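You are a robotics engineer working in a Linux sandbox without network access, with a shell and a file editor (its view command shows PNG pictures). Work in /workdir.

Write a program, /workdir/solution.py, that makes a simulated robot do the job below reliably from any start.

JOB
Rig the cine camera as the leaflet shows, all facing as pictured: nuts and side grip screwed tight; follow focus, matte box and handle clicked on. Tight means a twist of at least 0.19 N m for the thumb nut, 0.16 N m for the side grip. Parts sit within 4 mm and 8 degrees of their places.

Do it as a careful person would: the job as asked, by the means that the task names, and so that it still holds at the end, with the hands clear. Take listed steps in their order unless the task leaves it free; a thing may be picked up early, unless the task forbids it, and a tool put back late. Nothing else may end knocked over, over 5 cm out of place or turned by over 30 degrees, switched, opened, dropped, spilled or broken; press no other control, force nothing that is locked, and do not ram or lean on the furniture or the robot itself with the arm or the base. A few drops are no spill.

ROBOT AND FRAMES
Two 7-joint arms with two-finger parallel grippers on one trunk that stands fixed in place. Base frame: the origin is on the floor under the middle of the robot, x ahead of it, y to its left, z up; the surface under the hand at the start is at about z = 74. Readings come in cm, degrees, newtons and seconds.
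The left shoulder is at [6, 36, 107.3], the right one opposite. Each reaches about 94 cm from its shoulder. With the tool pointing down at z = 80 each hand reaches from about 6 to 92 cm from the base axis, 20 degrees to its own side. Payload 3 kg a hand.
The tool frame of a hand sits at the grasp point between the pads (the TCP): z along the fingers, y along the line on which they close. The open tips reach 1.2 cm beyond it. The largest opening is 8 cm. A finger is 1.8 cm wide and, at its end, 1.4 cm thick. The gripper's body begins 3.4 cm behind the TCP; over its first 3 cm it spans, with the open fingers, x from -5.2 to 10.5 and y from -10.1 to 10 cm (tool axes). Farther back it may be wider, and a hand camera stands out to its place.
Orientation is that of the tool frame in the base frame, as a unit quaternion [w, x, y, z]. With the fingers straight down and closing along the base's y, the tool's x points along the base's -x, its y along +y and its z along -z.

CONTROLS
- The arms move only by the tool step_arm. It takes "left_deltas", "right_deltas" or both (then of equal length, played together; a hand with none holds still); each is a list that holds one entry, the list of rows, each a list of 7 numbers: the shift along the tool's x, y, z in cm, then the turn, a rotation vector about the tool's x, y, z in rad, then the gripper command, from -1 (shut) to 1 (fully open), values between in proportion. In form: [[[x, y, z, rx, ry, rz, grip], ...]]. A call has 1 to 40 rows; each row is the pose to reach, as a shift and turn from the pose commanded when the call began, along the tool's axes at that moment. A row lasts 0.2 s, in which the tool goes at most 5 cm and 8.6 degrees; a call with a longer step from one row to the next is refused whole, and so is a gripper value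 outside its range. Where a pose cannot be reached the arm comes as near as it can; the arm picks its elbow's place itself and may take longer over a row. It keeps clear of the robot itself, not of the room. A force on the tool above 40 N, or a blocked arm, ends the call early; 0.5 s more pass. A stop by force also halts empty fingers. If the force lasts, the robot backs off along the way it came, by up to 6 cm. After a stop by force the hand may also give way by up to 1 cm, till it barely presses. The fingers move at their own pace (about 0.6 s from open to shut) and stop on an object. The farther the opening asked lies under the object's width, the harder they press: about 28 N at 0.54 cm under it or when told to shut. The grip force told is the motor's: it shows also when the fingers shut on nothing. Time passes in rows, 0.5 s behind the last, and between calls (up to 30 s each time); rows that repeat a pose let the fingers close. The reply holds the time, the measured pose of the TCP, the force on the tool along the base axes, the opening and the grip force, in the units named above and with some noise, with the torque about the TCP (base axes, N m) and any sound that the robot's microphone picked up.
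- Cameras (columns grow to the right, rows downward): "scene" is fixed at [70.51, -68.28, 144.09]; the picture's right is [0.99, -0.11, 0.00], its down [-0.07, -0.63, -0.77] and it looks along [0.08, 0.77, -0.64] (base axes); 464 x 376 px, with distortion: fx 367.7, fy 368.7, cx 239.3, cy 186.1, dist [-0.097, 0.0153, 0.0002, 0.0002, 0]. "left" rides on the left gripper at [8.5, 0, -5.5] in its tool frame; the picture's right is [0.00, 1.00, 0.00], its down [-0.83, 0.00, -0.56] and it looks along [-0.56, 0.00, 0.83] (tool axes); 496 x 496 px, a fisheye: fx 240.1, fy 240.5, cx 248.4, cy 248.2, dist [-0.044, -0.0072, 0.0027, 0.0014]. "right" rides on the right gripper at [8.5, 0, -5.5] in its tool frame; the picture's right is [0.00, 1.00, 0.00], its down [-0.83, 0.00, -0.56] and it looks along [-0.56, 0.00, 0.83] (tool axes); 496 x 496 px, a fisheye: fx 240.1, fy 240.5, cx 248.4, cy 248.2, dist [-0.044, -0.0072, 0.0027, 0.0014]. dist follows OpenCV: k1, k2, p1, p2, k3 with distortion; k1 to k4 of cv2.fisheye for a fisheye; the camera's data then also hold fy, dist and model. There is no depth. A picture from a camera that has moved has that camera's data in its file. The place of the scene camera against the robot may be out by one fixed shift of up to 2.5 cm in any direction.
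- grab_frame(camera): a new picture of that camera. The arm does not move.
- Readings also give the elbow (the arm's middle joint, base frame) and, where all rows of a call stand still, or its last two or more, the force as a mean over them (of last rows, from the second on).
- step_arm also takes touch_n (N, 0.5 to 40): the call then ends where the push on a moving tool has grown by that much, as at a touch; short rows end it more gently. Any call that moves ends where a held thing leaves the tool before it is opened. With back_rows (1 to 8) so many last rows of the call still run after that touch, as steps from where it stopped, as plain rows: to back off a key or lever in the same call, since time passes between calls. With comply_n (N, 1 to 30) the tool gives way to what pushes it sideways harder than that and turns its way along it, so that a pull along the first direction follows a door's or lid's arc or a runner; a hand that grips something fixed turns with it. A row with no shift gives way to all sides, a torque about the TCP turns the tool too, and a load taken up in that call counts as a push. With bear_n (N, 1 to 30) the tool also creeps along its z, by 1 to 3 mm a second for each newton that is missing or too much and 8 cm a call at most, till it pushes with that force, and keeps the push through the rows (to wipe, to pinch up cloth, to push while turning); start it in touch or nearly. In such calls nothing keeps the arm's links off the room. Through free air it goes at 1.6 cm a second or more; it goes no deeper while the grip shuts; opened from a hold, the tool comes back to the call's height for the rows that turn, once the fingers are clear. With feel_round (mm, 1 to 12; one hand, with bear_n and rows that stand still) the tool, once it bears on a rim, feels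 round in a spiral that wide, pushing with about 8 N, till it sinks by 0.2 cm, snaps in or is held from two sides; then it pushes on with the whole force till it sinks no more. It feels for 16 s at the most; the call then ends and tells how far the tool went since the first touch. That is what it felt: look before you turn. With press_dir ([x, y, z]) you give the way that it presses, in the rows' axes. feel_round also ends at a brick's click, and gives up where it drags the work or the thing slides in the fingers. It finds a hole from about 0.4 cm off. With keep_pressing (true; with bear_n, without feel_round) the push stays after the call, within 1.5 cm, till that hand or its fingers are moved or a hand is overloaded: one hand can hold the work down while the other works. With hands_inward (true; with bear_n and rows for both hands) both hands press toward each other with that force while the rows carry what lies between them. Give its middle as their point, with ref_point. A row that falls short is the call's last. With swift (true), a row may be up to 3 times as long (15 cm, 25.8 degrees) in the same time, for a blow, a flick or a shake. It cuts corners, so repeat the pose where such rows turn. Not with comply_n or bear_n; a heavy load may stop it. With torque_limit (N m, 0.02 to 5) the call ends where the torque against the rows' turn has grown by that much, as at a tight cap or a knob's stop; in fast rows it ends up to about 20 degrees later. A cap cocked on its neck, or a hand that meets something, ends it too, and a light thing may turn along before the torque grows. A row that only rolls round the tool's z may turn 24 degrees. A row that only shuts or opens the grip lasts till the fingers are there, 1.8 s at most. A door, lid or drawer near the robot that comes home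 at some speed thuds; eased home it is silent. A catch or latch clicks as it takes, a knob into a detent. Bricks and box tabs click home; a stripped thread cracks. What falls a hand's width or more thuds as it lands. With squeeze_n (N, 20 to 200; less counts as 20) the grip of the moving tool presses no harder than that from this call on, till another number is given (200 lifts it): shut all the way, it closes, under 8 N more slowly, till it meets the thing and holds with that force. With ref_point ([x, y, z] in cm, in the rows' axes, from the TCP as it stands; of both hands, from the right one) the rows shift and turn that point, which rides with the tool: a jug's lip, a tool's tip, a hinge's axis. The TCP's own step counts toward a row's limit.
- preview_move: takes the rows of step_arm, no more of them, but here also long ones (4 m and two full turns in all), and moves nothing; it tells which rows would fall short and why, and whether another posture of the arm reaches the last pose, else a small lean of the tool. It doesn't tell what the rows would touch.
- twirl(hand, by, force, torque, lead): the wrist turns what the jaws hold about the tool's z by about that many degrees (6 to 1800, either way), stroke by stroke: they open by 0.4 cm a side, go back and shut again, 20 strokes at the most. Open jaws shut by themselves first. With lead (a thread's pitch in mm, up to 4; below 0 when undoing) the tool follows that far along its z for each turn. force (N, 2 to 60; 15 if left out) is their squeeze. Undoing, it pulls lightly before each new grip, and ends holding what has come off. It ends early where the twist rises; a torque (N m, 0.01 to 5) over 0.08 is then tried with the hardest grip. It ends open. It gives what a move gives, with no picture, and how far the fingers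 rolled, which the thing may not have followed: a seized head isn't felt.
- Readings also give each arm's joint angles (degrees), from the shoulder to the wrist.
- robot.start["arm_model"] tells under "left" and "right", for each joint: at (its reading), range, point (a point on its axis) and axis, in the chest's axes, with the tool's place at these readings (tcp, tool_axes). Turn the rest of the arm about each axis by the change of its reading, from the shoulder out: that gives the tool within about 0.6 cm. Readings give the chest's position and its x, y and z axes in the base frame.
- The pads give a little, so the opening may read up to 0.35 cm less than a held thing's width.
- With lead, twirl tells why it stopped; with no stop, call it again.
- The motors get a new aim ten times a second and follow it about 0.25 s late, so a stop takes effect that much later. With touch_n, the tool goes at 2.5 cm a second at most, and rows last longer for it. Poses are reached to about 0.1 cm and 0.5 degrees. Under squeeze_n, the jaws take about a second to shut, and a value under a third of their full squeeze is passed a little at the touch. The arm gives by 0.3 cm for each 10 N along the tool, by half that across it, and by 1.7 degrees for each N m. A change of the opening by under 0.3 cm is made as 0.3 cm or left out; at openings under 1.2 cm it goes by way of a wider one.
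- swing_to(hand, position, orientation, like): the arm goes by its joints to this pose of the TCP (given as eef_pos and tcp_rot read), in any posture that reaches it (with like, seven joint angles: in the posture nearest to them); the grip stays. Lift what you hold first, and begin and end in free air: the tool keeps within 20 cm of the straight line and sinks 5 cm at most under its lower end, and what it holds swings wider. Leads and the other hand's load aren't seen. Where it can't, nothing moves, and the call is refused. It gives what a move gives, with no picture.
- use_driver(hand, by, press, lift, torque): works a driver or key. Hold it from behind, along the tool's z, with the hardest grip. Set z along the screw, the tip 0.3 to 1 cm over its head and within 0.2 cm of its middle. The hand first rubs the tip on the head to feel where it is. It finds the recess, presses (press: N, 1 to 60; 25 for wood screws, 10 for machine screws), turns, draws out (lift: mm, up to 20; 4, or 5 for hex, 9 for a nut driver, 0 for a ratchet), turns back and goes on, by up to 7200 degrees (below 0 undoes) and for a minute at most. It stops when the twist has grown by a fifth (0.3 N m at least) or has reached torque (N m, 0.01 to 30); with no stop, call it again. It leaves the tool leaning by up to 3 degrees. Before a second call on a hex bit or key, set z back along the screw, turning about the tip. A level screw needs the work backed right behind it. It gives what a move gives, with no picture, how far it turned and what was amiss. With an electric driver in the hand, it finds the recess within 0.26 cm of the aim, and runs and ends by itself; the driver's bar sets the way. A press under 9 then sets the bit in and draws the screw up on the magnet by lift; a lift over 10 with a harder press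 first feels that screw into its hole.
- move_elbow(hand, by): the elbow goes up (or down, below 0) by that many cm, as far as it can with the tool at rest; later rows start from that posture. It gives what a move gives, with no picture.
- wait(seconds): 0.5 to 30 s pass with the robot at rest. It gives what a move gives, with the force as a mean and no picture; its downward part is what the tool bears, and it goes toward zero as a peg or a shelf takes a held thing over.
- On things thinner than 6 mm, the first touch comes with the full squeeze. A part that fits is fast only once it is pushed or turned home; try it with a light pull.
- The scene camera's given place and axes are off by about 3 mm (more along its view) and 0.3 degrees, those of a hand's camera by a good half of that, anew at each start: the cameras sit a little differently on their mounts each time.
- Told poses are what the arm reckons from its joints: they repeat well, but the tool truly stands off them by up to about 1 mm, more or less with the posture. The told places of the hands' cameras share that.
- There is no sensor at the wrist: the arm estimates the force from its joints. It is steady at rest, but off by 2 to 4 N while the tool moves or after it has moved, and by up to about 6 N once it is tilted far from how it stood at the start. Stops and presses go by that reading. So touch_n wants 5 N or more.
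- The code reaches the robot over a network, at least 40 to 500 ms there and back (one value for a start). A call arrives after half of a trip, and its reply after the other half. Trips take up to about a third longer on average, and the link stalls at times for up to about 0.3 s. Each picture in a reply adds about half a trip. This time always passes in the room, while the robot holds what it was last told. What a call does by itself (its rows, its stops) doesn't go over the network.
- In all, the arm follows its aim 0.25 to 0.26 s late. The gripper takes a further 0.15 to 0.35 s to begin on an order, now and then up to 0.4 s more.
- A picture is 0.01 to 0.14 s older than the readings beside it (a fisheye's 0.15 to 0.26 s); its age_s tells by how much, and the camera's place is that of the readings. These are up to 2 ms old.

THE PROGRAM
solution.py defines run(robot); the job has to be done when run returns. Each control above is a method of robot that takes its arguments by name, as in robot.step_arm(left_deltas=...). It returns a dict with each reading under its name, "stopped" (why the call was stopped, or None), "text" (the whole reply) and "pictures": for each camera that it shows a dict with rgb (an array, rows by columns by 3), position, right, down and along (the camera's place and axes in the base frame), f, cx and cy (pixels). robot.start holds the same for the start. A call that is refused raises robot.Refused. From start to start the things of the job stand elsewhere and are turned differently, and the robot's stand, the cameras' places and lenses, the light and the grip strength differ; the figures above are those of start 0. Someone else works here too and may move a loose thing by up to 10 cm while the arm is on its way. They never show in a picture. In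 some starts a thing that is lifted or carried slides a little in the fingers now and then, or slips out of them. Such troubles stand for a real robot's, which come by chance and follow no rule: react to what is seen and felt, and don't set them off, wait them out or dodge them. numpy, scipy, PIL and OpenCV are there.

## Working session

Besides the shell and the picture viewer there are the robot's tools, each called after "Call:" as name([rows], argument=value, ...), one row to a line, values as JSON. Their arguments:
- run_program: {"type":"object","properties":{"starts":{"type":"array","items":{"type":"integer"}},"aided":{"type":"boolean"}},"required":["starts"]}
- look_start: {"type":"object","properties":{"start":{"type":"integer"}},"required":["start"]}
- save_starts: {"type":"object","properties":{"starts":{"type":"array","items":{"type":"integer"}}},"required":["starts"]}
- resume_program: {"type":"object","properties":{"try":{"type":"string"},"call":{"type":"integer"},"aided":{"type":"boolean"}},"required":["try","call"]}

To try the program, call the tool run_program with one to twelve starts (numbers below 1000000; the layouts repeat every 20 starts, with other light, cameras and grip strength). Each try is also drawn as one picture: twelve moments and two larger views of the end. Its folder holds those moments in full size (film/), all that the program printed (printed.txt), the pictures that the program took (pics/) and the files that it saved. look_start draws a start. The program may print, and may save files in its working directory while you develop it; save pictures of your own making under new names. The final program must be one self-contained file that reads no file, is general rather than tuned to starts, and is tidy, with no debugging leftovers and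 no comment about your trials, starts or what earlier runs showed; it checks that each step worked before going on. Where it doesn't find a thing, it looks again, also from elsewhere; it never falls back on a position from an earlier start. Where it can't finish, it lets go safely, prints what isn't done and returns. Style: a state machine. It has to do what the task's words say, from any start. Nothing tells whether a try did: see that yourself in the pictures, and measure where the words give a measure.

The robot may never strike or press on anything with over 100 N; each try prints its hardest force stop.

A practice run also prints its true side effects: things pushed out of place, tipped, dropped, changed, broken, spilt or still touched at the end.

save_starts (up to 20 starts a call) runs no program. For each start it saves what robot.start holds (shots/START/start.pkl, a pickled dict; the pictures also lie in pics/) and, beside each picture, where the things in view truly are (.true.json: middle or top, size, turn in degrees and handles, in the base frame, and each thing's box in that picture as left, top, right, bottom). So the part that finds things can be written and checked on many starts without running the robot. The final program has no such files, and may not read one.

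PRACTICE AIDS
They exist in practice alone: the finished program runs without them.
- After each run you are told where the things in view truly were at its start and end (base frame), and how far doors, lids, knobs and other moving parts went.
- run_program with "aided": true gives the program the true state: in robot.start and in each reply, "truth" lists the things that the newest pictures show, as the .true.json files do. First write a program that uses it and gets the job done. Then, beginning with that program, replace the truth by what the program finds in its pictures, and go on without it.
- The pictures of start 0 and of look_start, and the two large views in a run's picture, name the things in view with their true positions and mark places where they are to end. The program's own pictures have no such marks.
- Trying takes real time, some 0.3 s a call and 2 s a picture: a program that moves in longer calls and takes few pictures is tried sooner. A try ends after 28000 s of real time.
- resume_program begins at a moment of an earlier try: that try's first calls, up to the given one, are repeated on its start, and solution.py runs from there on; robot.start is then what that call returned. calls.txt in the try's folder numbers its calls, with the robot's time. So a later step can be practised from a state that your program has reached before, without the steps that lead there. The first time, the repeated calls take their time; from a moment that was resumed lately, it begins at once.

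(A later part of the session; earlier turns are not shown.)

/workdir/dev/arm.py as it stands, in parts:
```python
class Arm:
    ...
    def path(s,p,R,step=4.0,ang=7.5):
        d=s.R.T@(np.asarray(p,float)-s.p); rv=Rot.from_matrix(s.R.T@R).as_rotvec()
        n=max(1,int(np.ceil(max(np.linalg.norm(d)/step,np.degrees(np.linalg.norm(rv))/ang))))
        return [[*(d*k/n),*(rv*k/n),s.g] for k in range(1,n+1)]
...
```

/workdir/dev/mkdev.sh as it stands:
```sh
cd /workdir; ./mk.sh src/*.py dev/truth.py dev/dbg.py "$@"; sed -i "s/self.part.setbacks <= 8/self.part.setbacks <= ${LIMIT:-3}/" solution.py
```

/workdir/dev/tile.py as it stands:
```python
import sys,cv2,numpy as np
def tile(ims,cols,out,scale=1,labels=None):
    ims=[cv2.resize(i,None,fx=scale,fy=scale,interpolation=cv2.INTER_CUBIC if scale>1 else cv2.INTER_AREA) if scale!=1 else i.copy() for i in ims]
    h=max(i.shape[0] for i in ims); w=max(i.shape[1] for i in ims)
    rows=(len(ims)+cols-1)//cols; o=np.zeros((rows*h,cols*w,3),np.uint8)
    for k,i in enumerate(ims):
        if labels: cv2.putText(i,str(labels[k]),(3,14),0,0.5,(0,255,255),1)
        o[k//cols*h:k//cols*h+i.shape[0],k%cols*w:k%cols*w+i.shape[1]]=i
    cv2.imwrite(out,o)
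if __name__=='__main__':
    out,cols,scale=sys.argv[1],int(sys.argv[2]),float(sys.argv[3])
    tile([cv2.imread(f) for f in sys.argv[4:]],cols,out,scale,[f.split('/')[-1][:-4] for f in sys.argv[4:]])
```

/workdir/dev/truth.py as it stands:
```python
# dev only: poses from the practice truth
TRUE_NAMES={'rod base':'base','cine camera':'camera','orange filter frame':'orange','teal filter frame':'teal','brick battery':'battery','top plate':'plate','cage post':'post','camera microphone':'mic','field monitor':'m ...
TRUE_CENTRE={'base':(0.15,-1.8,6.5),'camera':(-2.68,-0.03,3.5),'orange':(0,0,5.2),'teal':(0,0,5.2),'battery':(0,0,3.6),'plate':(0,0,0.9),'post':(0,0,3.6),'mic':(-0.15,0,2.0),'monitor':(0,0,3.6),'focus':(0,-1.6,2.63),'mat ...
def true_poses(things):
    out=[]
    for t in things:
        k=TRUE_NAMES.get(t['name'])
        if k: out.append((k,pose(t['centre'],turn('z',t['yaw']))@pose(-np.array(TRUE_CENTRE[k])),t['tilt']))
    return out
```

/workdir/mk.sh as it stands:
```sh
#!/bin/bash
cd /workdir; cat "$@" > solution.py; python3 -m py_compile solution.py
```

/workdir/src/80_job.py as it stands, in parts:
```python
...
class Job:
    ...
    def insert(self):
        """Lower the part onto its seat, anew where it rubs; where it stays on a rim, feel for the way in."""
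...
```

Call:
run_program(starts=[40,41,42,43,44,45,46,47,48,49])

```text
start 40: the program ran to its end; ended at 1059 s after 511 calls; force stops 0; side effects: none; picture: runs/030_start40/film.png
truly, at the start (base frame, cm): rod base middle [80.5, 2.4, 80.5], turned 7.0 degrees; cine camera middle [78.4, 31.8, 77.9], turned -100.0 degrees; orange filter frame middle [65.3, 39.4, 79.6], turned -90.0 degrees; teal filter frame middle [65.3, 43.9, 79.6], turned -90.0 degrees; brick battery middle [69.4, 27.1, 78.0], turned -90.0 degrees; top plate middle [65.1, -27.3, 76.1], turned -93.0 degrees; cage post middle [71.8, -13.6, 78.0], turned -93.0 degrees; cage post middle [71.5, -18.6, 78.0], turned -93.0 degrees; camera microphone middle [77.0, -20.4, 76.4], turned -93.0 degrees; field monitor middle [79.0, -29.9, 78.0], turned -93.0 degrees; follow focus middle [66.3, 32.9, 77.0], turned -90.0 degrees; matte box middle [59.0, 50.3, 79.3], turned -98.0 degrees; thumb nut middle [61.8, -13.2, 75.1], turned 87.0 degrees; thumb nut middle [61.5, -18.6, 75.1], turned 87.0 degrees; side grip middle [66.7, -15.9, 78.8], turned 87.0 degrees; top handle middle [82.7, -16.1, 77.4], turned -93.0 degrees
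truly, at the end (base frame, cm): rod base middle [61.6, 7.6, 80.5], turned -80.0 degrees; cine camera middle [63.4, 8.4, 81.5], turned -80.0 degrees; orange filter frame middle [61.7, 18.6, 83.8], turned -80.0 degrees; teal filter frame middle [62.0, 16.9, 83.8], turned -80.0 degrees; brick battery middle [65.2, -2.4, 81.6], turned -81.0 degrees; top plate middle [63.9, 5.4, 86.1], turned -80.0 degrees; cage post middle [60.1, 2.7, 81.6], turned -82.0 degrees; cage post middle [68.4, 4.0, 81.6], turned -56.0 degrees; camera microphone middle [67.4, 8.6, 88.0], turned -81.0 degrees; field monitor middle [64.3, 3.3, 94.6], turned -80.0 degrees; follow focus middle [61.1, 12.5, 78.6], turned -80.0 degrees; matte box middle [61.7, 18.5, 81.3], turned -80.0 degrees; thumb nut middle [60.1, 2.6, 86.7], turned -8.0 degrees; thumb nut middle [68.4, 4.0, 86.7], turned 82.0 degrees; side grip middle [57.9, -3.9, 79.4], turned 98.0 degrees; top handle middle [63.8, 6.3, 89.0], turned -80.0 degrees
The camera is rigged.

start 41: the program ran to its end; ended at 852 s after 288 calls; force stops 0; side effects: none; picture: runs/030_start41/film.png
truly, at the start (base frame, cm): rod base middle [53.7, -9.6, 80.5], turned -27.0 degrees; cine camera middle [65.0, 16.2, 77.9], turned -91.0 degrees; orange filter frame middle [49.6, 24.5, 79.6], turned -91.0 degrees; teal filter frame middle [49.7, 29.0, 79.6], turned -91.0 degrees; brick battery middle [53.5, 12.2, 78.0], turned -91.0 degrees; top plate middle [51.3, -49.7, 76.0], turned -169.0 degrees; cage post middle [57.6, -29.2, 78.0], turned -92.0 degrees; cage post middle [57.4, -34.2, 78.0], turned -92.0 degrees; camera microphone middle [62.8, -35.9, 76.4], turned -92.0 degrees; field monitor middle [65.1,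 -45.4, 78.0], turned -92.0 degrees; follow focus middle [50.5, 18.0, 77.0], turned -91.0 degrees; matte box middle [63.1, 28.7, 79.7], turned -91.0 degrees; thumb nut middle [47.6, -28.9, 75.1], turned 88.0 degrees; thumb nut middle [47.4, -34.4, 75.1], turned 88.0 degrees; side grip middle [52.5, -31.5, 78.8], turned 88.0 degrees; top handle middle [68.5, -31.5, 77.4], turned -92.0 degrees
truly, at the end (base frame, cm): rod base middle [51.8, -7.3, 80.5], turned -90.0 degrees; cine camera middle [65.0, 16.2, 77.9], turned -91.0 degrees; orange filter frame middle [49.6, 24.5, 79.6], turned -91.0 degrees; teal filter frame middle [49.7, 29.0, 79.6], turned -91.0 degrees; brick battery middle [53.5, 12.2, 78.0], turned -91.0 degrees; top plate middle [51.3, -49.7, 76.0], turned -169.0 degrees; cage post middle [57.6, -29.2, 78.0], turned -92.0 degrees; cage post middle [57.4, -34.2, 78.0], turned -92.0 degrees; camera microphone middle [62.8, -35.9, 76.4], turned -92.0 degrees; field monitor middle [65.1, -45.4, 78.0], turned -92.0 degrees; follow focus middle [74.7, -20.9, 76.6], turned -80.0 degrees; matte box middle [63.1, 28.7, 79.7], turned -91.0 degrees; thumb nut middle [47.6, -28.9, 75.1], turned 88.0 degrees; thumb nut middle [47.4, -34.4, 75.1], turned 88.0 degrees; side grip middle [52.5, -31.5, 78.8], turned 88.0 degrees; top handle middle [68.5, -31.5, 77.4], turned -92.0 degrees
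follow focus: it didn't stay where it was set down
follow focus: it is no longer where it was seen
follow focus: it isn't to be seen
follow focus: it isn't to be seen
follow focus: it isn't to be seen
follow focus: it isn't to be seen
follow focus: it isn't to be seen
follow focus: it isn't to be seen
follow focus: it isn't to be seen
Not done: follow focus, side grip, cage post, cage post, cine camera, matte box, teal filter, orange filter, top plate, thumb nut, thumb nut, microphone, battery, top handle, field monitor

start 42: the program ran to its end; ended at 999 s after 506 calls; force stops 0; side effects: none; picture: runs/030_start42/film.png
truly, at the start (base frame, cm): rod base middle [66.5, -3.5, 80.5], turned 159.0 degrees; cine camera middle [65.5, 26.3, 77.9], turned -90.0 degrees; orange filter frame middle [50.0, 34.5, 79.6], turned -90.0 degrees; teal filter frame middle [50.0, 39.0, 79.6], turned -90.0 degrees; brick battery middle [54.0, 22.2, 78.0], turned -90.0 degrees; top plate middle [52.4, -35.9, 76.1], turned -89.0 degrees; cage post middle [58.2, -21.8, 78.0], turned -89.0 degrees; cage post middle [58.3, -26.8, 78.0], turned -89.0 degrees; camera microphone middle [63.8, -28.3, 76.4], turned -89.0 degrees; field monitor middle [66.4, -37.7, 78.0], turned -89.0 degrees; follow focus middle [50.9, 28.0, 77.0], turned -90.0 degrees; matte box middle [67.8, 38.8, 79.7], turned -70.0 degrees; thumb nut middle [48.2, -22.0, 75.1], turned 91.0 degrees; thumb nut middle [48.3, -27.5, 75.1], turned 91.0 degrees; side grip middle [53.2, -24.4, 78.8], turned 91.0 degrees; top handle middle [69.2, -23.7, 77.4], turned -89.0 degrees
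truly, at the end (base frame, cm): rod base middle [52.4, -1.1, 80.5], turned -90.0 degrees; cine camera middle [54.4, -0.7, 81.5], turned -90.0 degrees; orange filter frame middle [54.4, 9.7, 83.8], turned -90.0 degrees; teal filter frame middle [54.4, 7.9, 83.8], turned -90.0 degrees; brick battery middle [54.2, -11.5, 81.6], turned -91.0 degrees; top plate middle [54.3, -3.7, 86.1], turned -91.0 degrees; cage post middle [58.5, -5.7, 81.6], turned -60.0 degrees; cage post middle [50.1, -5.7, 81.6], turned -84.0 degrees; camera microphone middle [58.4, -1.2, 88.0], turned -90.0 degrees; field monitor middle [54.3, -5.8, 94.6], turned -90.0 degrees; follow focus middle [52.8, 3.9, 78.6], turned -90.0 degrees; matte box middle [54.3, 9.7, 81.3], turned -90.0 degrees; thumb nut middle [58.5, -5.8, 86.7], turned 120.0 degrees; thumb nut middle [50.1, -5.7, 86.7], turned 59.0 degrees; side grip middle [46.8, -11.8, 79.4], turned 91.0 degrees; top handle middle [54.4, -2.8, 89.0], turned -91.0 degrees
The camera is rigged.

start 43: the program ran to its end; ended at 1222 s after 529 calls; force stops 0; side effects: none; picture: runs/030_start43/film.png
truly, at the start (base frame, cm): rod base middle [66.5, -15.8, 80.5], turned -165.0 degrees; cine camera middle [70.5, 16.3, 77.9], turned -90.0 degrees; orange filter frame middle [55.0, 24.5, 79.6], turned -90.0 degrees; teal filter frame middle [55.0, 29.0, 79.6], turned -90.0 degrees; brick battery middle [59.0, 12.2, 78.0], turned -90.0 degrees; top plate middle [58.0, -52.5, 76.0], turned 87.0 degrees; cage post middle [63.4, -31.7, 78.0], turned -90.0 degrees; cage post middle [63.4, -36.7, 78.0], turned -90.0 degrees; camera microphone middle [68.9, -38.3, 76.4], turned -90.0 degrees; field monitor middle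 [71.4, -47.7, 78.0], turned -90.0 degrees; follow focus middle [55.9, 18.0, 77.0], turned -90.0 degrees; matte box middle [68.5, 28.8, 79.7], turned -90.0 degrees; thumb nut middle [53.4, -31.7, 75.1], turned 90.0 degrees; thumb nut middle [53.4, -37.2, 75.1], turned 90.0 degrees; side grip middle [58.4, -34.2, 78.8], turned 90.0 degrees; top handle middle [74.4, -33.8, 77.4], turned -90.0 degrees
truly, at the end (base frame, cm): rod base middle [54.0, -7.6, 80.5], turned -91.0 degrees; cine camera middle [55.8, -7.1, 81.5], turned -91.0 degrees; orange filter frame middle [56.0, 3.3, 83.8], turned -91.0 degrees; teal filter frame middle [56.0, 1.5, 83.8], turned -91.0 degrees; brick battery middle [55.6, -18.1, 81.6], turned -91.0 degrees; top plate middle [55.8, -10.2, 86.1], turned -91.0 degrees; cage post middle [59.9, -12.4, 81.6], turned -64.0 degrees; cage post middle [51.5, -12.2, 81.6], turned -91.0 degrees; camera microphone middle [59.9, -7.6, 88.0], turned -91.0 degrees; field monitor middle [55.8, -12.3, 94.6], turned -90.0 degrees; follow focus middle [54.4, -2.6, 78.6], turned -91.0 degrees; matte box middle [56.0, 3.2, 81.3], turned -91.0 degrees; thumb nut middle [60.0, -12.3, 86.7], turned 147.0 degrees; thumb nut middle [51.6, -12.2, 86.7], turned 56.0 degrees; side grip middle [48.1, -18.2, 79.4], turned 89.0 degrees; top handle middle [55.8, -9.3, 89.0], turned -90.0 degrees
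follow focus: it is no longer where it was seen
The camera is rigged.

start 44: the program ran to its end; ended at 1356 s after 603 calls; force stops 0; side effects: none; picture: runs/030_start44/film.png
truly, at the start (base frame, cm): rod base middle [58.0, -3.5, 80.5], turned 10.0 degrees; cine camera middle [71.8, 25.3, 77.9], turned 86.0 degrees; orange filter frame middle [54.4, 32.8, 79.6], turned -85.0 degrees; teal filter frame middle [54.0, 37.3, 79.6], turned -85.0 degrees; brick battery middle [59.4, 20.9, 78.0], turned -85.0 degrees; top plate middle [52.0, -36.4, 76.0], turned 124.0 degrees; cage post middle [62.6, -18.7, 78.0], turned -87.0 degrees; cage post middle [62.9, -23.7, 78.0], turned -87.0 degrees; camera microphone middle [68.5, -25.0, 76.4], turned -87.0 degrees; field monitor middle [71.4, -34.3, 78.0], turned -87.0 degrees; follow focus middle [55.9, 26.4, 77.0], turned -85.0 degrees; matte box middle [67.5, 38.2, 79.7], turned -85.0 degrees; thumb nut middle [52.6, -19.2, 75.1], turned 93.0 degrees; thumb nut middle [52.9, -24.7, 75.1], turned 93.0 degrees; side grip middle [57.8, -21.5, 78.8], turned 93.0 degrees; top handle middle [73.7, -20.2, 77.4], turned -87.0 degrees
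truly, at the end (base frame, cm): rod base middle [56.7, 1.7, 80.5], turned -90.0 degrees; cine camera middle [58.6, 2.1, 81.5], turned -90.0 degrees; orange filter frame middle [58.5, 12.5, 83.8], turned -90.0 degrees; teal filter frame middle [58.5, 10.7, 83.8], turned -90.0 degrees; brick battery middle [58.5, -8.8, 81.6], turned -91.0 degrees; top plate middle [58.6, -0.9, 86.1], turned -90.0 degrees; cage post middle [62.8, -3.0, 81.6], turned -68.0 degrees; cage post middle [54.3, -3.0, 81.6], turned -87.0 degrees; camera microphone middle [62.6, 1.7, 88.0], turned -90.0 degrees; field monitor middle [58.6, -3.1, 94.6], turned -89.0 degrees; follow focus middle [57.0, 6.6, 78.6], turned -90.0 degrees; matte box middle [58.5, 12.4, 81.3], turned -90.0 degrees; thumb nut middle [54.3, -3.0, 86.7], turned -51.0 degrees; thumb nut middle [62.7, -3.0, 86.7], turned 94.0 degrees; side grip middle [51.0, -9.1, 79.4], turned 97.0 degrees; top handle middle [58.5, -0.1, 89.0], turned -89.0 degrees
cage post: it slipped out of the fingers
cine camera: it slipped out of the fingers
thumb nut: the fingers didn't close on it
The camera is rigged.

start 45: the program ran to its end; ended at 1033 s after 519 calls; force stops 0; side effects: none; picture: runs/030_start45/film.png
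truly, at the start (base frame, cm): rod base middle [60.4, 4.1, 80.5], turned 59.0 degrees; cine camera middle [59.9, 29.6, 77.9], turned 89.0 degrees; orange filter frame middle [45.0, 39.5, 79.6], turned -90.0 degrees; teal filter frame middle [45.0, 44.0, 79.6], turned -90.0 degrees; brick battery middle [49.0, 27.2, 78.0], turned -90.0 degrees; top plate middle [42.1, -36.5, 76.0], turned -105.0 degrees; cage post middle [51.5, -17.0, 78.0], turned -90.0 degrees; cage post middle [51.5, -22.0, 78.0], turned -90.0 degrees; camera microphone middle [57.0, -23.6, 76.4], turned -90.0 degrees; field monitor middle [59.5, -33.0, 78.0], turned -90.0 degrees; follow focus middle [45.9, 33.0, 77.0], turned -90.0 degrees; matte box middle [58.5, 43.8, 79.7], turned -90.0 degrees; thumb nut middle [41.5, -17.0, 75.1], turned 90.0 degrees; thumb nut middle [41.5, -22.5, 75.1], turned 90.0 degrees; side grip middle [46.5, -19.5, 78.8], turned 90.0 degrees; top handle middle [62.5, -19.0, 77.4], turned -90.0 degrees
truly, at the end (base frame, cm): rod base middle [52.5, 3.8, 80.5], turned -91.0 degrees; cine camera middle [54.4, 4.2, 81.5], turned -91.0 degrees; orange filter frame middle [54.5, 14.6, 83.8], turned -91.0 degrees; teal filter frame middle [54.4, 12.8, 83.8], turned -91.0 degrees; brick battery middle [54.2, -6.7, 81.6], turned -91.0 degrees; top plate middle [54.3, 1.2, 86.1], turned -91.0 degrees; cage post middle [58.5, -0.9, 81.6], turned -66.0 degrees; cage post middle [50.0, -0.9, 81.6], turned -90.0 degrees; camera microphone middle [58.4, 3.8, 88.0], turned -90.0 degrees; field monitor middle [54.3, -0.9, 94.6], turned -90.0 degrees; follow focus middle [52.8, 8.7, 78.6], turned -91.0 degrees; matte box middle [54.4, 14.5, 81.3], turned -91.0 degrees;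 thumb nut middle [50.1, -0.9, 86.7], turned -7.0 degrees; thumb nut middle [58.5, -0.9, 86.7], turned 83.0 degrees; side grip middle [46.7, -6.9, 79.4], turned 90.0 degrees; top handle middle [54.4, 2.1, 89.0], turned -91.0 degrees
The camera is rigged.

start 46: the program ran to its end; ended at 1258 s after 578 calls; force stops 0; side effects: none; picture: runs/030_start46/film.png
truly, at the start (base frame, cm): rod base middle [60.6, 3.8, 80.5], turned 26.0 degrees; cine camera middle [70.5, 31.3, 77.9], turned -90.0 degrees; orange filter frame middle [55.0, 39.5, 79.6], turned -90.0 degrees; teal filter frame middle [55.0, 44.0, 79.6], turned -90.0 degrees; brick battery middle [59.0, 27.2, 78.0], turned -90.0 degrees; top plate middle [57.5, -31.5, 76.1], turned -144.0 degrees; cage post middle [63.6, -15.6, 78.0], turned -94.0 degrees; cage post middle [63.2, -20.6, 78.0], turned -94.0 degrees; camera microphone middle [68.6, -22.6, 76.4], turned -94.0 degrees; field monitor middle [70.5, -32.1, 78.0], turned -94.0 degrees; follow focus middle [55.9, 33.0, 77.0], turned -90.0 degrees; matte box middle [68.5, 43.8, 79.7], turned -90.0 degrees; thumb nut middle [53.6, -15.0, 75.1], turned 86.0 degrees; thumb nut middle [53.2, -20.5, 75.1], turned 86.0 degrees; side grip middle [58.4, -17.8, 78.8], turned 86.0 degrees; top handle middle [74.4, -18.4, 77.4], turned -94.0 degrees
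truly, at the end (base frame, cm): rod base middle [53.9, 5.2, 80.5], turned -90.0 degrees; cine camera middle [55.8, 5.6, 81.5], turned -90.0 degrees; orange filter frame middle [55.8, 16.0, 83.8], turned -90.0 degrees; teal filter frame middle [55.8, 14.2, 83.8], turned -90.0 degrees; brick battery middle [55.7, -5.3, 81.6], turned -90.0 degrees; top plate middle [55.7, 2.6, 86.1], turned -90.0 degrees; cage post middle [51.5, 0.6, 81.6], turned -94.0 degrees; cage post middle [59.9, 0.5, 81.6], turned -66.0 degrees; camera microphone middle [59.7, 5.2, 88.0], turned -90.0 degrees; field monitor middle [55.7, 0.5, 94.6], turned -89.0 degrees; follow focus middle [54.2, 10.1, 78.6], turned -90.0 degrees; matte box middle [55.8, 15.9, 81.3], turned -90.0 degrees; thumb nut middle [59.9, 0.5, 86.7], turned 108.0 degrees; thumb nut middle [51.5, 0.5, 86.7], turned 50.0 degrees; side grip middle [48.2, -5.6, 79.4], turned 86.0 degrees; top handle middle [55.7, 3.4, 89.0], turned -90.0 degrees
follow focus: it slipped out of the fingers
The camera is rigged.

start 47: the program ran to its end; ended at 1018 s after 531 calls; force stops 0; side effects: none; picture: runs/030_start47/film.png
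truly, at the start (base frame, cm): rod base middle [65.5, -6.5, 80.5], turned -50.0 degrees; cine camera middle [71.0, 21.1, 77.9], turned -87.0 degrees; orange filter frame middle [55.0, 28.5, 79.6], turned -87.0 degrees; teal filter frame middle [54.8, 33.0, 79.6], turned -87.0 degrees; brick battery middle [59.7, 16.4, 78.0], turned -87.0 degrees; top plate middle [55.3, -43.3, 76.1], turned 165.0 degrees; cage post middle [61.5, -27.0, 78.0], turned -90.0 degrees; cage post middle [61.5, -32.0, 78.0], turned -90.0 degrees; camera microphone middle [67.0, -33.6, 76.4], turned -90.0 degrees; field monitor middle [69.5, -43.0, 78.0], turned -90.0 degrees; follow focus middle [56.3, 22.0, 77.0], turned -87.0 degrees; matte box middle [68.3, 33.5, 79.7], turned -87.0 degrees; thumb nut middle [51.5, -27.0, 75.1], turned 90.0 degrees; thumb nut middle [51.5, -32.5, 75.1], turned 90.0 degrees; side grip middle [56.5, -29.5, 78.8], turned 90.0 degrees; top handle middle [72.5, -29.0, 77.4], turned -90.0 degrees
truly, at the end (base frame, cm): rod base middle [53.9, -4.6, 80.5], turned -90.0 degrees; cine camera middle [55.7, -4.2, 81.5], turned -90.0 degrees; orange filter frame middle [55.7, 6.2, 83.8], turned -90.0 degrees; teal filter frame middle [55.8, 4.4, 83.8], turned -90.0 degrees; brick battery middle [55.7, -15.0, 81.6], turned -90.0 degrees; top plate middle [55.7, -7.2, 86.1], turned -90.0 degrees; cage post middle [60.0, -9.2, 81.6], turned -66.0 degrees; cage post middle [51.5, -9.3, 81.6], turned -90.0 degrees; camera microphone middle [59.7, -4.6, 88.0], turned -90.0 degrees; field monitor middle [55.7, -9.3, 94.6], turned -90.0 degrees; follow focus middle [54.2, 0.3, 78.6], turned -90.0 degrees; matte box middle [55.7, 6.1, 81.3], turned -90.0 degrees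; thumb nut middle [60.0, -9.3, 86.7], turned 148.0 degrees; thumb nut middle [51.6, -9.3, 86.7], turned 61.0 degrees; side grip middle [48.3, -15.4, 79.4], turned 90.0 degrees; top handle middle [55.7, -6.4, 89.0], turned -90.0 degrees
The camera is rigged.

start 48: the program ran to its end; ended at 1100 s after 557 calls; force stops 0; side effects: none; picture: runs/030_start48/film.png
truly, at the start (base frame, cm): rod base middle [62.1, 12.7, 80.5], turned 9.0 degrees; cine camera middle [66.3, 39.0, 77.9], turned 166.0 degrees; orange filter frame middle [50.0, 44.5, 79.6], turned -90.0 degrees; teal filter frame middle [50.0, 49.0, 79.6], turned -90.0 degrees; brick battery middle [54.0, 32.2, 78.0], turned -90.0 degrees; top plate middle [51.1, -32.9, 75.8], turned 6.0 degrees; cage post middle [57.2, -10.7, 78.0], turned -85.0 degrees; cage post middle [57.7, -15.7, 78.0], turned -85.0 degrees; camera microphone middle [63.3, -16.8, 76.4], turned -85.0 degrees; field monitor middle [66.7, -25.9, 78.0], turned -85.0 degrees; follow focus middle [50.9, 38.0, 77.0], turned -90.0 degrees; matte box middle [63.5, 48.8, 79.7], turned -90.0 degrees; thumb nut middle [47.3, -11.6, 75.1], turned 95.0 degrees; thumb nut middle [47.8, -17.1, 75.1], turned 95.0 degrees; side grip middle [52.5, -13.7, 78.8], turned 95.0 degrees; top handle middle [68.4, -11.7, 77.4], turned -85.0 degrees
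truly, at the end (base frame, cm): rod base middle [51.0, 10.3, 80.5], turned -90.0 degrees; cine camera middle [52.9, 10.7, 81.5], turned -90.0 degrees; orange filter frame middle [53.0, 21.1, 83.8], turned -90.0 degrees; teal filter frame middle [53.0, 19.3, 83.8], turned -90.0 degrees; brick battery middle [52.9, -0.2, 81.6], turned -91.0 degrees; top plate middle [53.0, 7.7, 86.1], turned -90.0 degrees; cage post middle [57.1, 5.6, 81.6], turned -55.0 degrees; cage post middle [48.7, 5.6, 81.6], turned -84.0 degrees; camera microphone middle [57.0, 10.3, 88.0], turned -90.0 degrees; field monitor middle [52.9, 5.5, 94.6], turned -90.0 degrees; follow focus middle [51.4, 15.2, 78.6], turned -90.0 degrees; matte box middle [52.9, 21.0, 81.3], turned -90.0 degrees; thumb nut middle [48.7, 5.6, 86.7], turned 50.0 degrees; thumb nut middle [57.1, 5.6, 86.7], turned 81.0 degrees; side grip middle [45.4, -0.5, 79.4], turned 96.0 degrees; top handle middle [53.0, 8.5, 89.0], turned -90.0 degrees
orange filter: it is no longer where it was seen
The camera is rigged.

start 49: the program ran to its end; ended at 1127 s after 542 calls; force stops 0; side effects: none; picture: runs/030_start49/film.png
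truly, at the start (base frame, cm): rod base middle [59.7, -8.8, 80.5], turned 101.0 degrees; cine camera middle [60.5, 16.3, 77.9], turned -90.0 degrees; orange filter frame middle [45.0, 24.5, 79.6], turned -90.0 degrees; teal filter frame middle [45.0, 29.0, 79.6], turned -90.0 degrees; brick battery middle [49.0, 12.2, 78.0], turned -90.0 degrees; top plate middle [49.6, -46.7, 76.1], turned -72.0 degrees; cage post middle [52.0, -31.0, 78.0], turned -85.0 degrees; cage post middle [52.5, -35.9, 78.0], turned -85.0 degrees; camera microphone middle [58.1, -37.1, 76.4], turned -85.0 degrees; field monitor middle [61.4, -46.2, 78.0], turned -85.0 degrees; follow focus middle [43.2, 36.0, 75.5], turned 73.0 degrees; matte box middle [58.5, 28.8, 79.7], turned -90.0 degrees; thumb nut middle [42.1, -31.8, 75.1], turned 95.0 degrees; thumb nut middle [42.5, -37.3, 75.1], turned 95.0 degrees; side grip middle [47.3, -33.9, 78.8], turned 95.0 degrees; top handle middle [63.2, -32.0, 77.4], turned -85.0 degrees
truly, at the end (base frame, cm): rod base middle [51.0, -7.4, 80.5], turned -91.0 degrees; cine camera middle [52.9, -7.0, 81.5], turned -90.0 degrees; orange filter frame middle [53.0, 3.4, 83.8], turned -90.0 degrees; teal filter frame middle [53.0, 1.6, 83.8], turned -90.0 degrees; brick battery middle [52.8, -17.9, 81.6], turned -91.0 degrees; top plate middle [52.9, -10.1, 86.1], turned -91.0 degrees; cage post middle [48.6, -12.0, 81.6], turned -85.0 degrees; cage post middle [57.0, -12.1, 81.6], turned -57.0 degrees; camera microphone middle [56.9, -7.5, 88.0], turned -91.0 degrees; field monitor middle [52.8, -12.2, 94.6], turned -90.0 degrees; follow focus middle [51.4, -2.5, 78.6], turned -91.0 degrees; matte box middle [53.0, 3.3, 81.3], turned -90.0 degrees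; thumb nut middle [48.6, -12.0, 86.7], turned 66.0 degrees; thumb nut middle [57.0, -12.1, 86.7], turned 71.0 degrees; side grip middle [45.2, -18.1, 79.4], turned 95.0 degrees; top handle middle [52.8, -9.2, 89.0], turned -90.0 degrees
follow focus: the fingers met something on the way to it
The camera is rigged.
```

View /workdir/runs/030_start41/film.png

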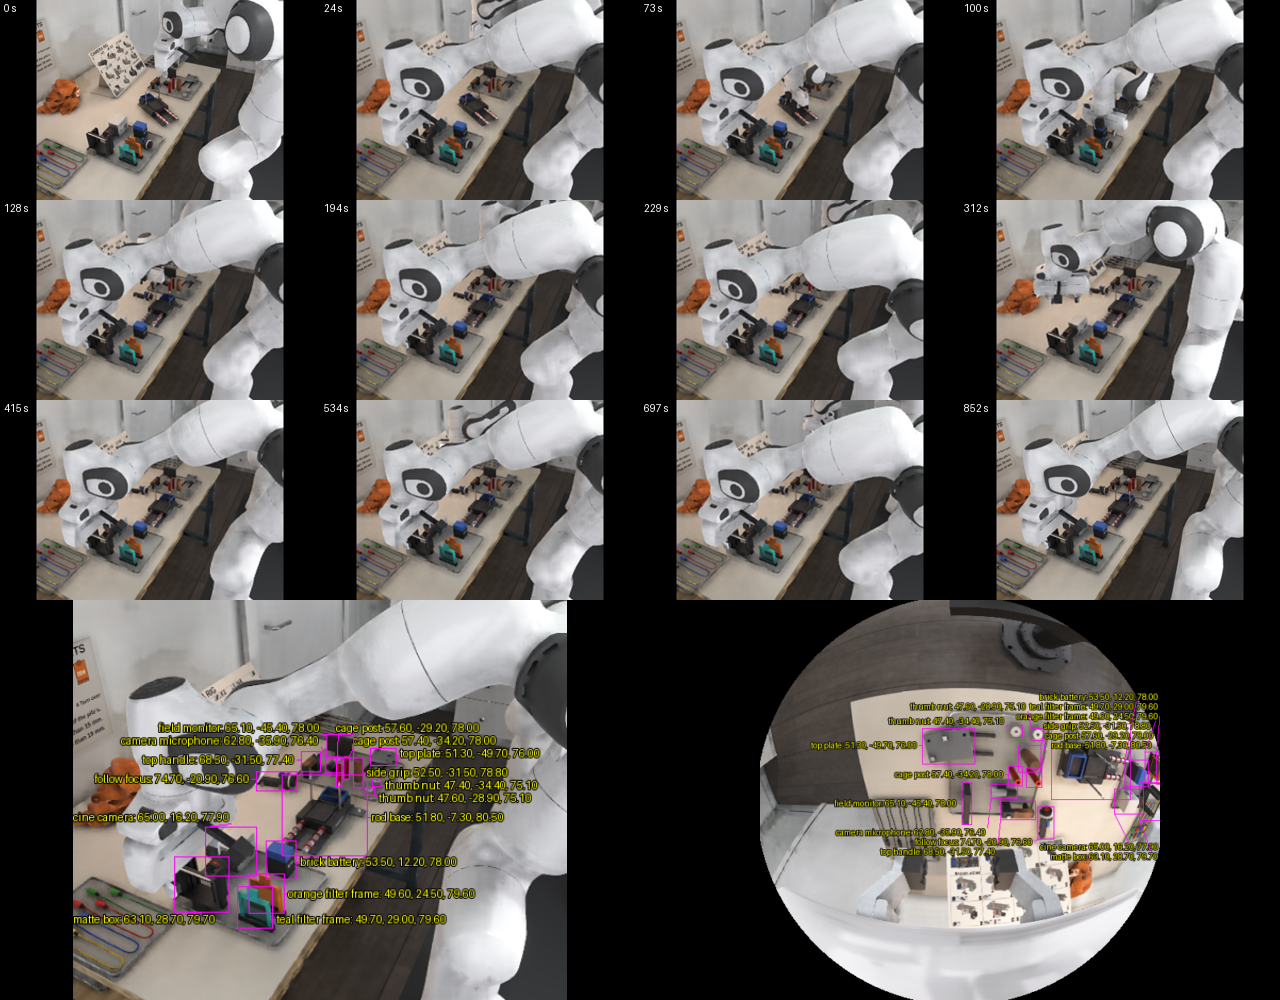

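```bash
cd /workdir; ls runs/030_start41; ls runs/030_start41/pics | head -50 | tr '\n' ' '; sed -n 18,75p runs/030_start41/calls.txt | cut -c1-200
```

```text
calls.txt
film
film.png
pics
printed.txt
solution.py
000_left.json 000_left.png 000_right.json 000_right.png 000_scene.json 000_scene.png 004_left.json 004_left.png 006_left.json 006_left.png 009_left.json 009_left.png 011_left.json 011_left.png 015_right.json 015_right.png 018_right.json 018_right.png 020_right.json 020_right.png 023_right.json 023_right.png 028_right.json 028_right.png 040_right.json 040_right.png 046_right.json 046_right.png 055_right.json 055_right.png 062_right.json 062_right.png 067_left.json 067_left.png 069_left.json 069_left.png 071_left.json 071_left.png 074_left.json 074_left.png 077_right.json 077_right.png 080_right.json 080_right.png 082_right.json 082_right.png 084_right.json 084_right.png 089_right.json 089_right.png 18 30.9 s grab_frame
19 62.6 s step_arm
20 65.6 s step_arm
21 67.4 s step_arm
22 67.7 s grab_frame
23 68.9 s step_arm
24 72.8 s step_arm
25 78.6 s step_arm
26 82.8 s step_arm
27 85.0 s step_arm
28 86.3 s step_arm
29 88.5 s step_arm
30 88.8 s grab_frame
31 94.0 s step_arm
32 97.8 s step_arm
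33 99.6 s step_arm
34 99.8 s grab_frame
35 101.1 s step_arm
36 104.8 s step_arm
37 106.7 s step_arm
38 108.5 s step_arm
39 113.3 s step_arm
40 118.3 s step_arm
41 118.5 s grab_frame
42 120.8 s step_arm
43 124.5 s step_arm
44 125.9 s step_arm
45 127.9 s step_arm
46 128.1 s grab_frame
47 130.3 s step_arm
48 134.5 s step_arm
49 136.9 s step_arm
50 137.2 s grab_frame
51 139.9 s step_arm
52 140.2 s grab_frame
53 143.3 s step_arm
54 143.5 s grab_frame
55 146.3 s step_arm
56 146.6 s grab_frame
57 150.1 s step_arm
58 152.5 s step_arm
59 152.7 s grab_frame
60 155.5 s step_arm
61 155.8 s grab_frame
62 158.9 s step_arm
63 159.2 s grab_frame
64 161.9 s step_arm
65 162.1 s grab_frame
66 193.6 s step_arm
67 199.7 s step_arm
68 202.3 s step_arm
69 202.6 s grab_frame
70 204.6 s step_arm
71 211.0 s step_arm
72 213.4 s step_arm
73 213.7 s grab_frame
74 216.4 s step_arm
75 216.7 s grab_frame
```

```bash
cd /workdir && ls runs/030_start41/pics/*.png | sed 's/.*\///' | sed -n 14,45p | tr '\n' ' '; cat runs/030_start41/pics/062_right.json | head -c 700; python3 - <<'E'
import sys; sys.path.insert(0,'dev')
import cv2
from tile import tile
ims=[cv2.imread(f'runs/030_start41/pics/{n}.png') for n in ('046_right','055_right','062_right','080_right','089_right','092_right')]
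tile([i for i in ims if i is not None],3,'v/a.png')
E
```

```text
046_right.png 055_right.png 062_right.png 067_left.png 069_left.png 071_left.png 074_left.png 077_right.png 080_right.png 082_right.png 084_right.png 089_right.png 094_left.png 097_left.png 099_left.png 101_left.png 105_right.png 109_right.png 112_right.png 115_right.png 117_right.png 119_right.png 124_right.png 129_left.png 131_left.png 134_left.png 136_left.png 138_left.png 140_left.png 144_right.png 146_right.png 148_right.png {"position": [65.46, -25.64, 90.34], "right": [-1.0, -0.0041, 0.0043], "down": [-0.0009, 0.8302, 0.5575], "along": [-0.0059, 0.5575, -0.8302], "f": 240.1, "cx": 248.4, "cy": 248.2, "fy": 240.5, "dist": [-0.044, -0.0072, 0.0027, 0.0014], "model": "fisheye", "age_s": 0.167}[ WARN:0@0.072] global loadsave.cpp:275 findDecoder imread_('runs/030_start41/pics/092_right.png'): can't open/read file: check file path/integrity
```

View /workdir/v/a.png

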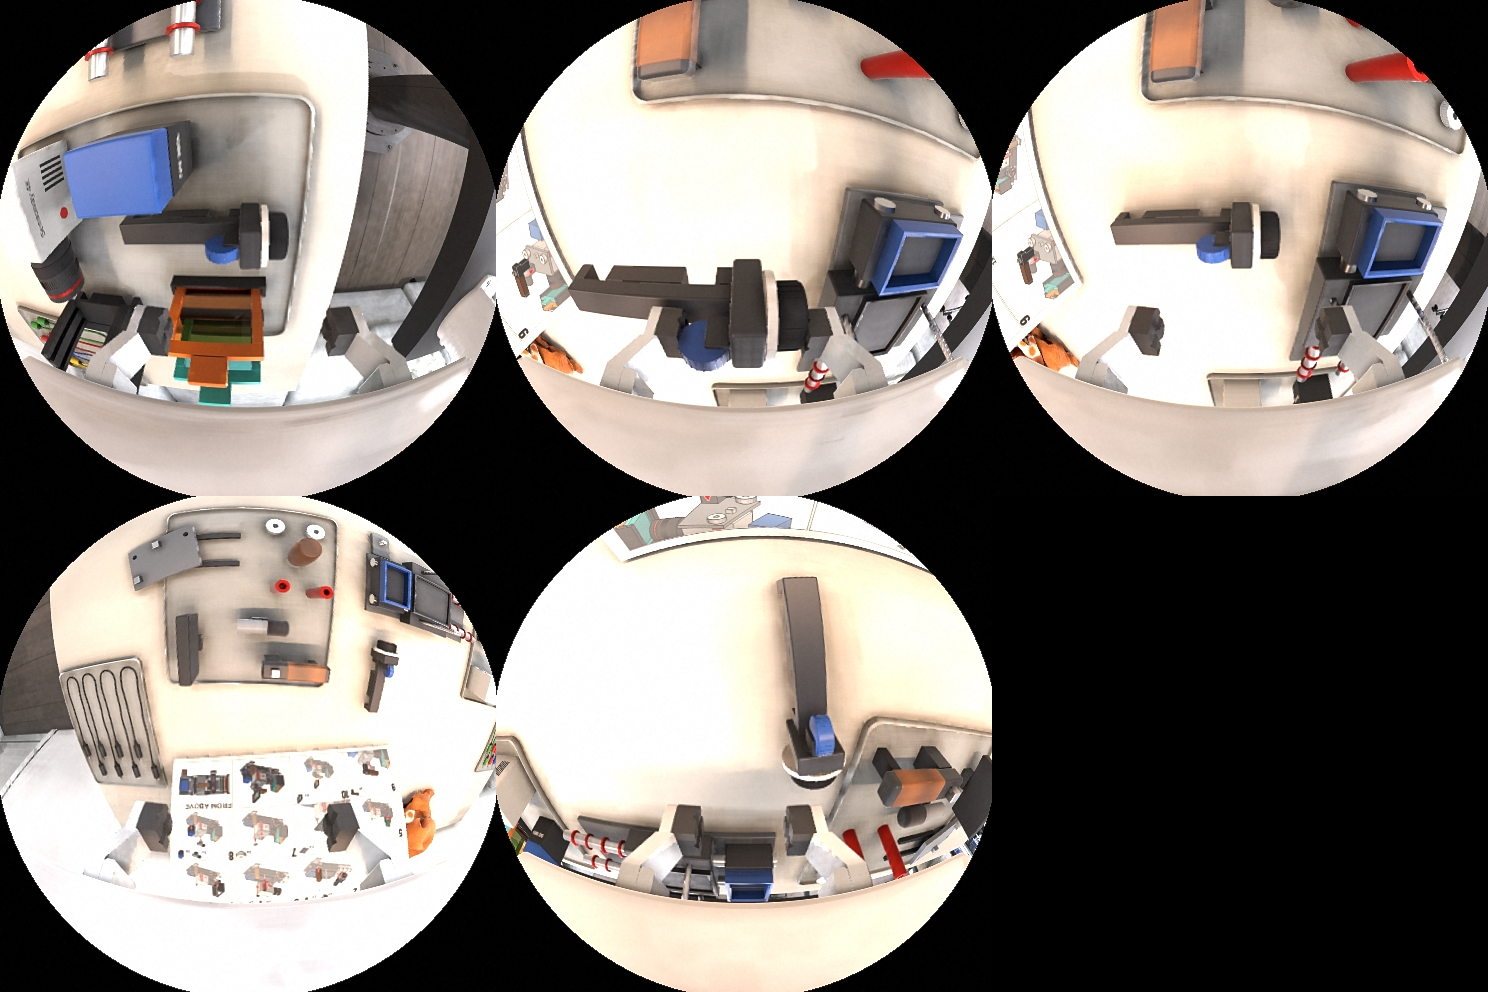

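```bash
cd /workdir && LIMIT=4 bash dev/mkdev.sh
```

```text
(no output)
```

Call:
run_program(starts=[41], aided=true)

```text
start 41: the program ran to its end; ended at 456 s after 161 calls; force stops 0; side effects: none; picture: runs/031_start41/film.png
truly, at the start (base frame, cm): rod base middle [53.7, -9.6, 80.5], turned -27.0 degrees; cine camera middle [65.0, 16.2, 77.9], turned -91.0 degrees; orange filter frame middle [49.6, 24.5, 79.6], turned -91.0 degrees; teal filter frame middle [49.7, 29.0, 79.6], turned -91.0 degrees; brick battery middle [53.5, 12.2, 78.0], turned -91.0 degrees; top plate middle [51.3, -49.7, 76.0], turned -169.0 degrees; cage post middle [57.6, -29.2, 78.0], turned -92.0 degrees; cage post middle [57.4, -34.2, 78.0], turned -92.0 degrees; camera microphone middle [62.8, -35.9, 76.4], turned -92.0 degrees; field monitor middle [65.1, -45.4, 78.0], turned -92.0 degrees; follow focus middle [50.5, 18.0, 77.0], turned -91.0 degrees; matte box middle [63.1, 28.7, 79.7], turned -91.0 degrees; thumb nut middle [47.6, -28.9, 75.1], turned 88.0 degrees; thumb nut middle [47.4, -34.4, 75.1], turned 88.0 degrees; side grip middle [52.5, -31.5, 78.8], turned 88.0 degrees; top handle middle [68.5, -31.5, 77.4], turned -92.0 degrees
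truly, at the end (base frame, cm): rod base middle [51.7, -7.3, 80.5], turned -90.0 degrees; cine camera middle [65.0, 16.2, 77.9], turned -91.0 degrees; orange filter frame middle [49.6, 24.5, 79.6], turned -91.0 degrees; teal filter frame middle [49.7, 29.0, 79.6], turned -91.0 degrees; brick battery middle [53.5, 12.2, 78.0], turned -91.0 degrees; top plate middle [51.3, -49.7, 76.0], turned -169.0 degrees; cage post middle [57.6, -29.2, 78.0], turned -92.0 degrees; cage post middle [57.4, -34.2, 78.0], turned -92.0 degrees; camera microphone middle [62.8, -35.9, 76.4], turned -92.0 degrees; field monitor middle [65.1, -45.4, 78.0], turned -92.0 degrees; follow focus middle [69.1, -17.0, 76.6], turned -90.0 degrees; matte box middle [63.1, 28.7, 79.7], turned -91.0 degrees; thumb nut middle [47.6, -28.9, 75.1], turned 88.0 degrees; thumb nut middle [47.4, -34.4, 75.1], turned 88.0 degrees; side grip middle [52.5, -31.5, 78.8], turned 88.0 degrees; top handle middle [68.5, -31.5, 77.4], turned -92.0 degrees
follow focus: it didn't stay where it was set down
follow focus: it is no longer where it was seen
follow focus: it isn't to be seen
follow focus: it isn't to be seen
follow focus: it isn't to be seen
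Not done: follow focus, side grip, cage post, cage post, cine camera, matte box, teal filter, orange filter, top plate, thumb nut, thumb nut, microphone, battery, top handle, field monitor
SETBACKS {'follow focus': 5} t 456 cpu 268 views 59
```

Call:
save_starts(starts=[41,100,101,102,103,104,105,106,107,108,109,110,111,112,113,114,115,116,117,118])

```text
shots/41: start.pkl, pics/000_scene.true.json, pics/000_right.true.json, pics/000_left.true.json
shots/100: start.pkl, pics/000_scene.true.json, pics/000_right.true.json, pics/000_left.true.json
shots/101: start.pkl, pics/000_scene.true.json, pics/000_right.true.json, pics/000_left.true.json
shots/102: start.pkl, pics/000_scene.true.json, pics/000_right.true.json, pics/000_left.true.json
shots/103: start.pkl, pics/000_scene.true.json, pics/000_right.true.json, pics/000_left.true.json
shots/104: start.pkl, pics/000_scene.true.json, pics/000_right.true.json, pics/000_left.true.json
shots/105: start.pkl, pics/000_scene.true.json, pics/000_right.true.json, pics/000_left.true.json
shots/106: start.pkl, pics/000_scene.true.json, pics/000_right.true.json, pics/000_left.true.json
shots/107: start.pkl, pics/000_scene.true.json, pics/000_right.true.json, pics/000_left.true.json
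shots/108: start.pkl, pics/000_scene.true.json, pics/000_right.true.json, pics/000_left.true.json
shots/109: start.pkl, pics/000_scene.true.json, pics/000_right.true.json, pics/000_left.true.json
shots/110: start.pkl, pics/000_scene.true.json, pics/000_right.true.json, pics/000_left.true.json
shots/111: start.pkl, pics/000_scene.true.json, pics/000_right.true.json, pics/000_left.true.json
shots/112: start.pkl, pics/000_scene.true.json, pics/000_right.true.json, pics/000_left.true.json
shots/113: start.pkl, pics/000_scene.true.json, pics/000_right.true.json, pics/000_left.true.json
shots/114: start.pkl, pics/000_scene.true.json, pics/000_right.true.json, pics/000_left.true.json
shots/115: start.pkl, pics/000_scene.true.json, pics/000_right.true.json, pics/000_left.true.json
shots/116: start.pkl, pics/000_scene.true.json, pics/000_right.true.json, pics/000_left.true.json
shots/117: start.pkl, pics/000_scene.true.json, pics/000_right.true.json, pics/000_left.true.json
shots/118: start.pkl, pics/000_scene.true.json, pics/000_right.true.json, pics/000_left.true.json
```

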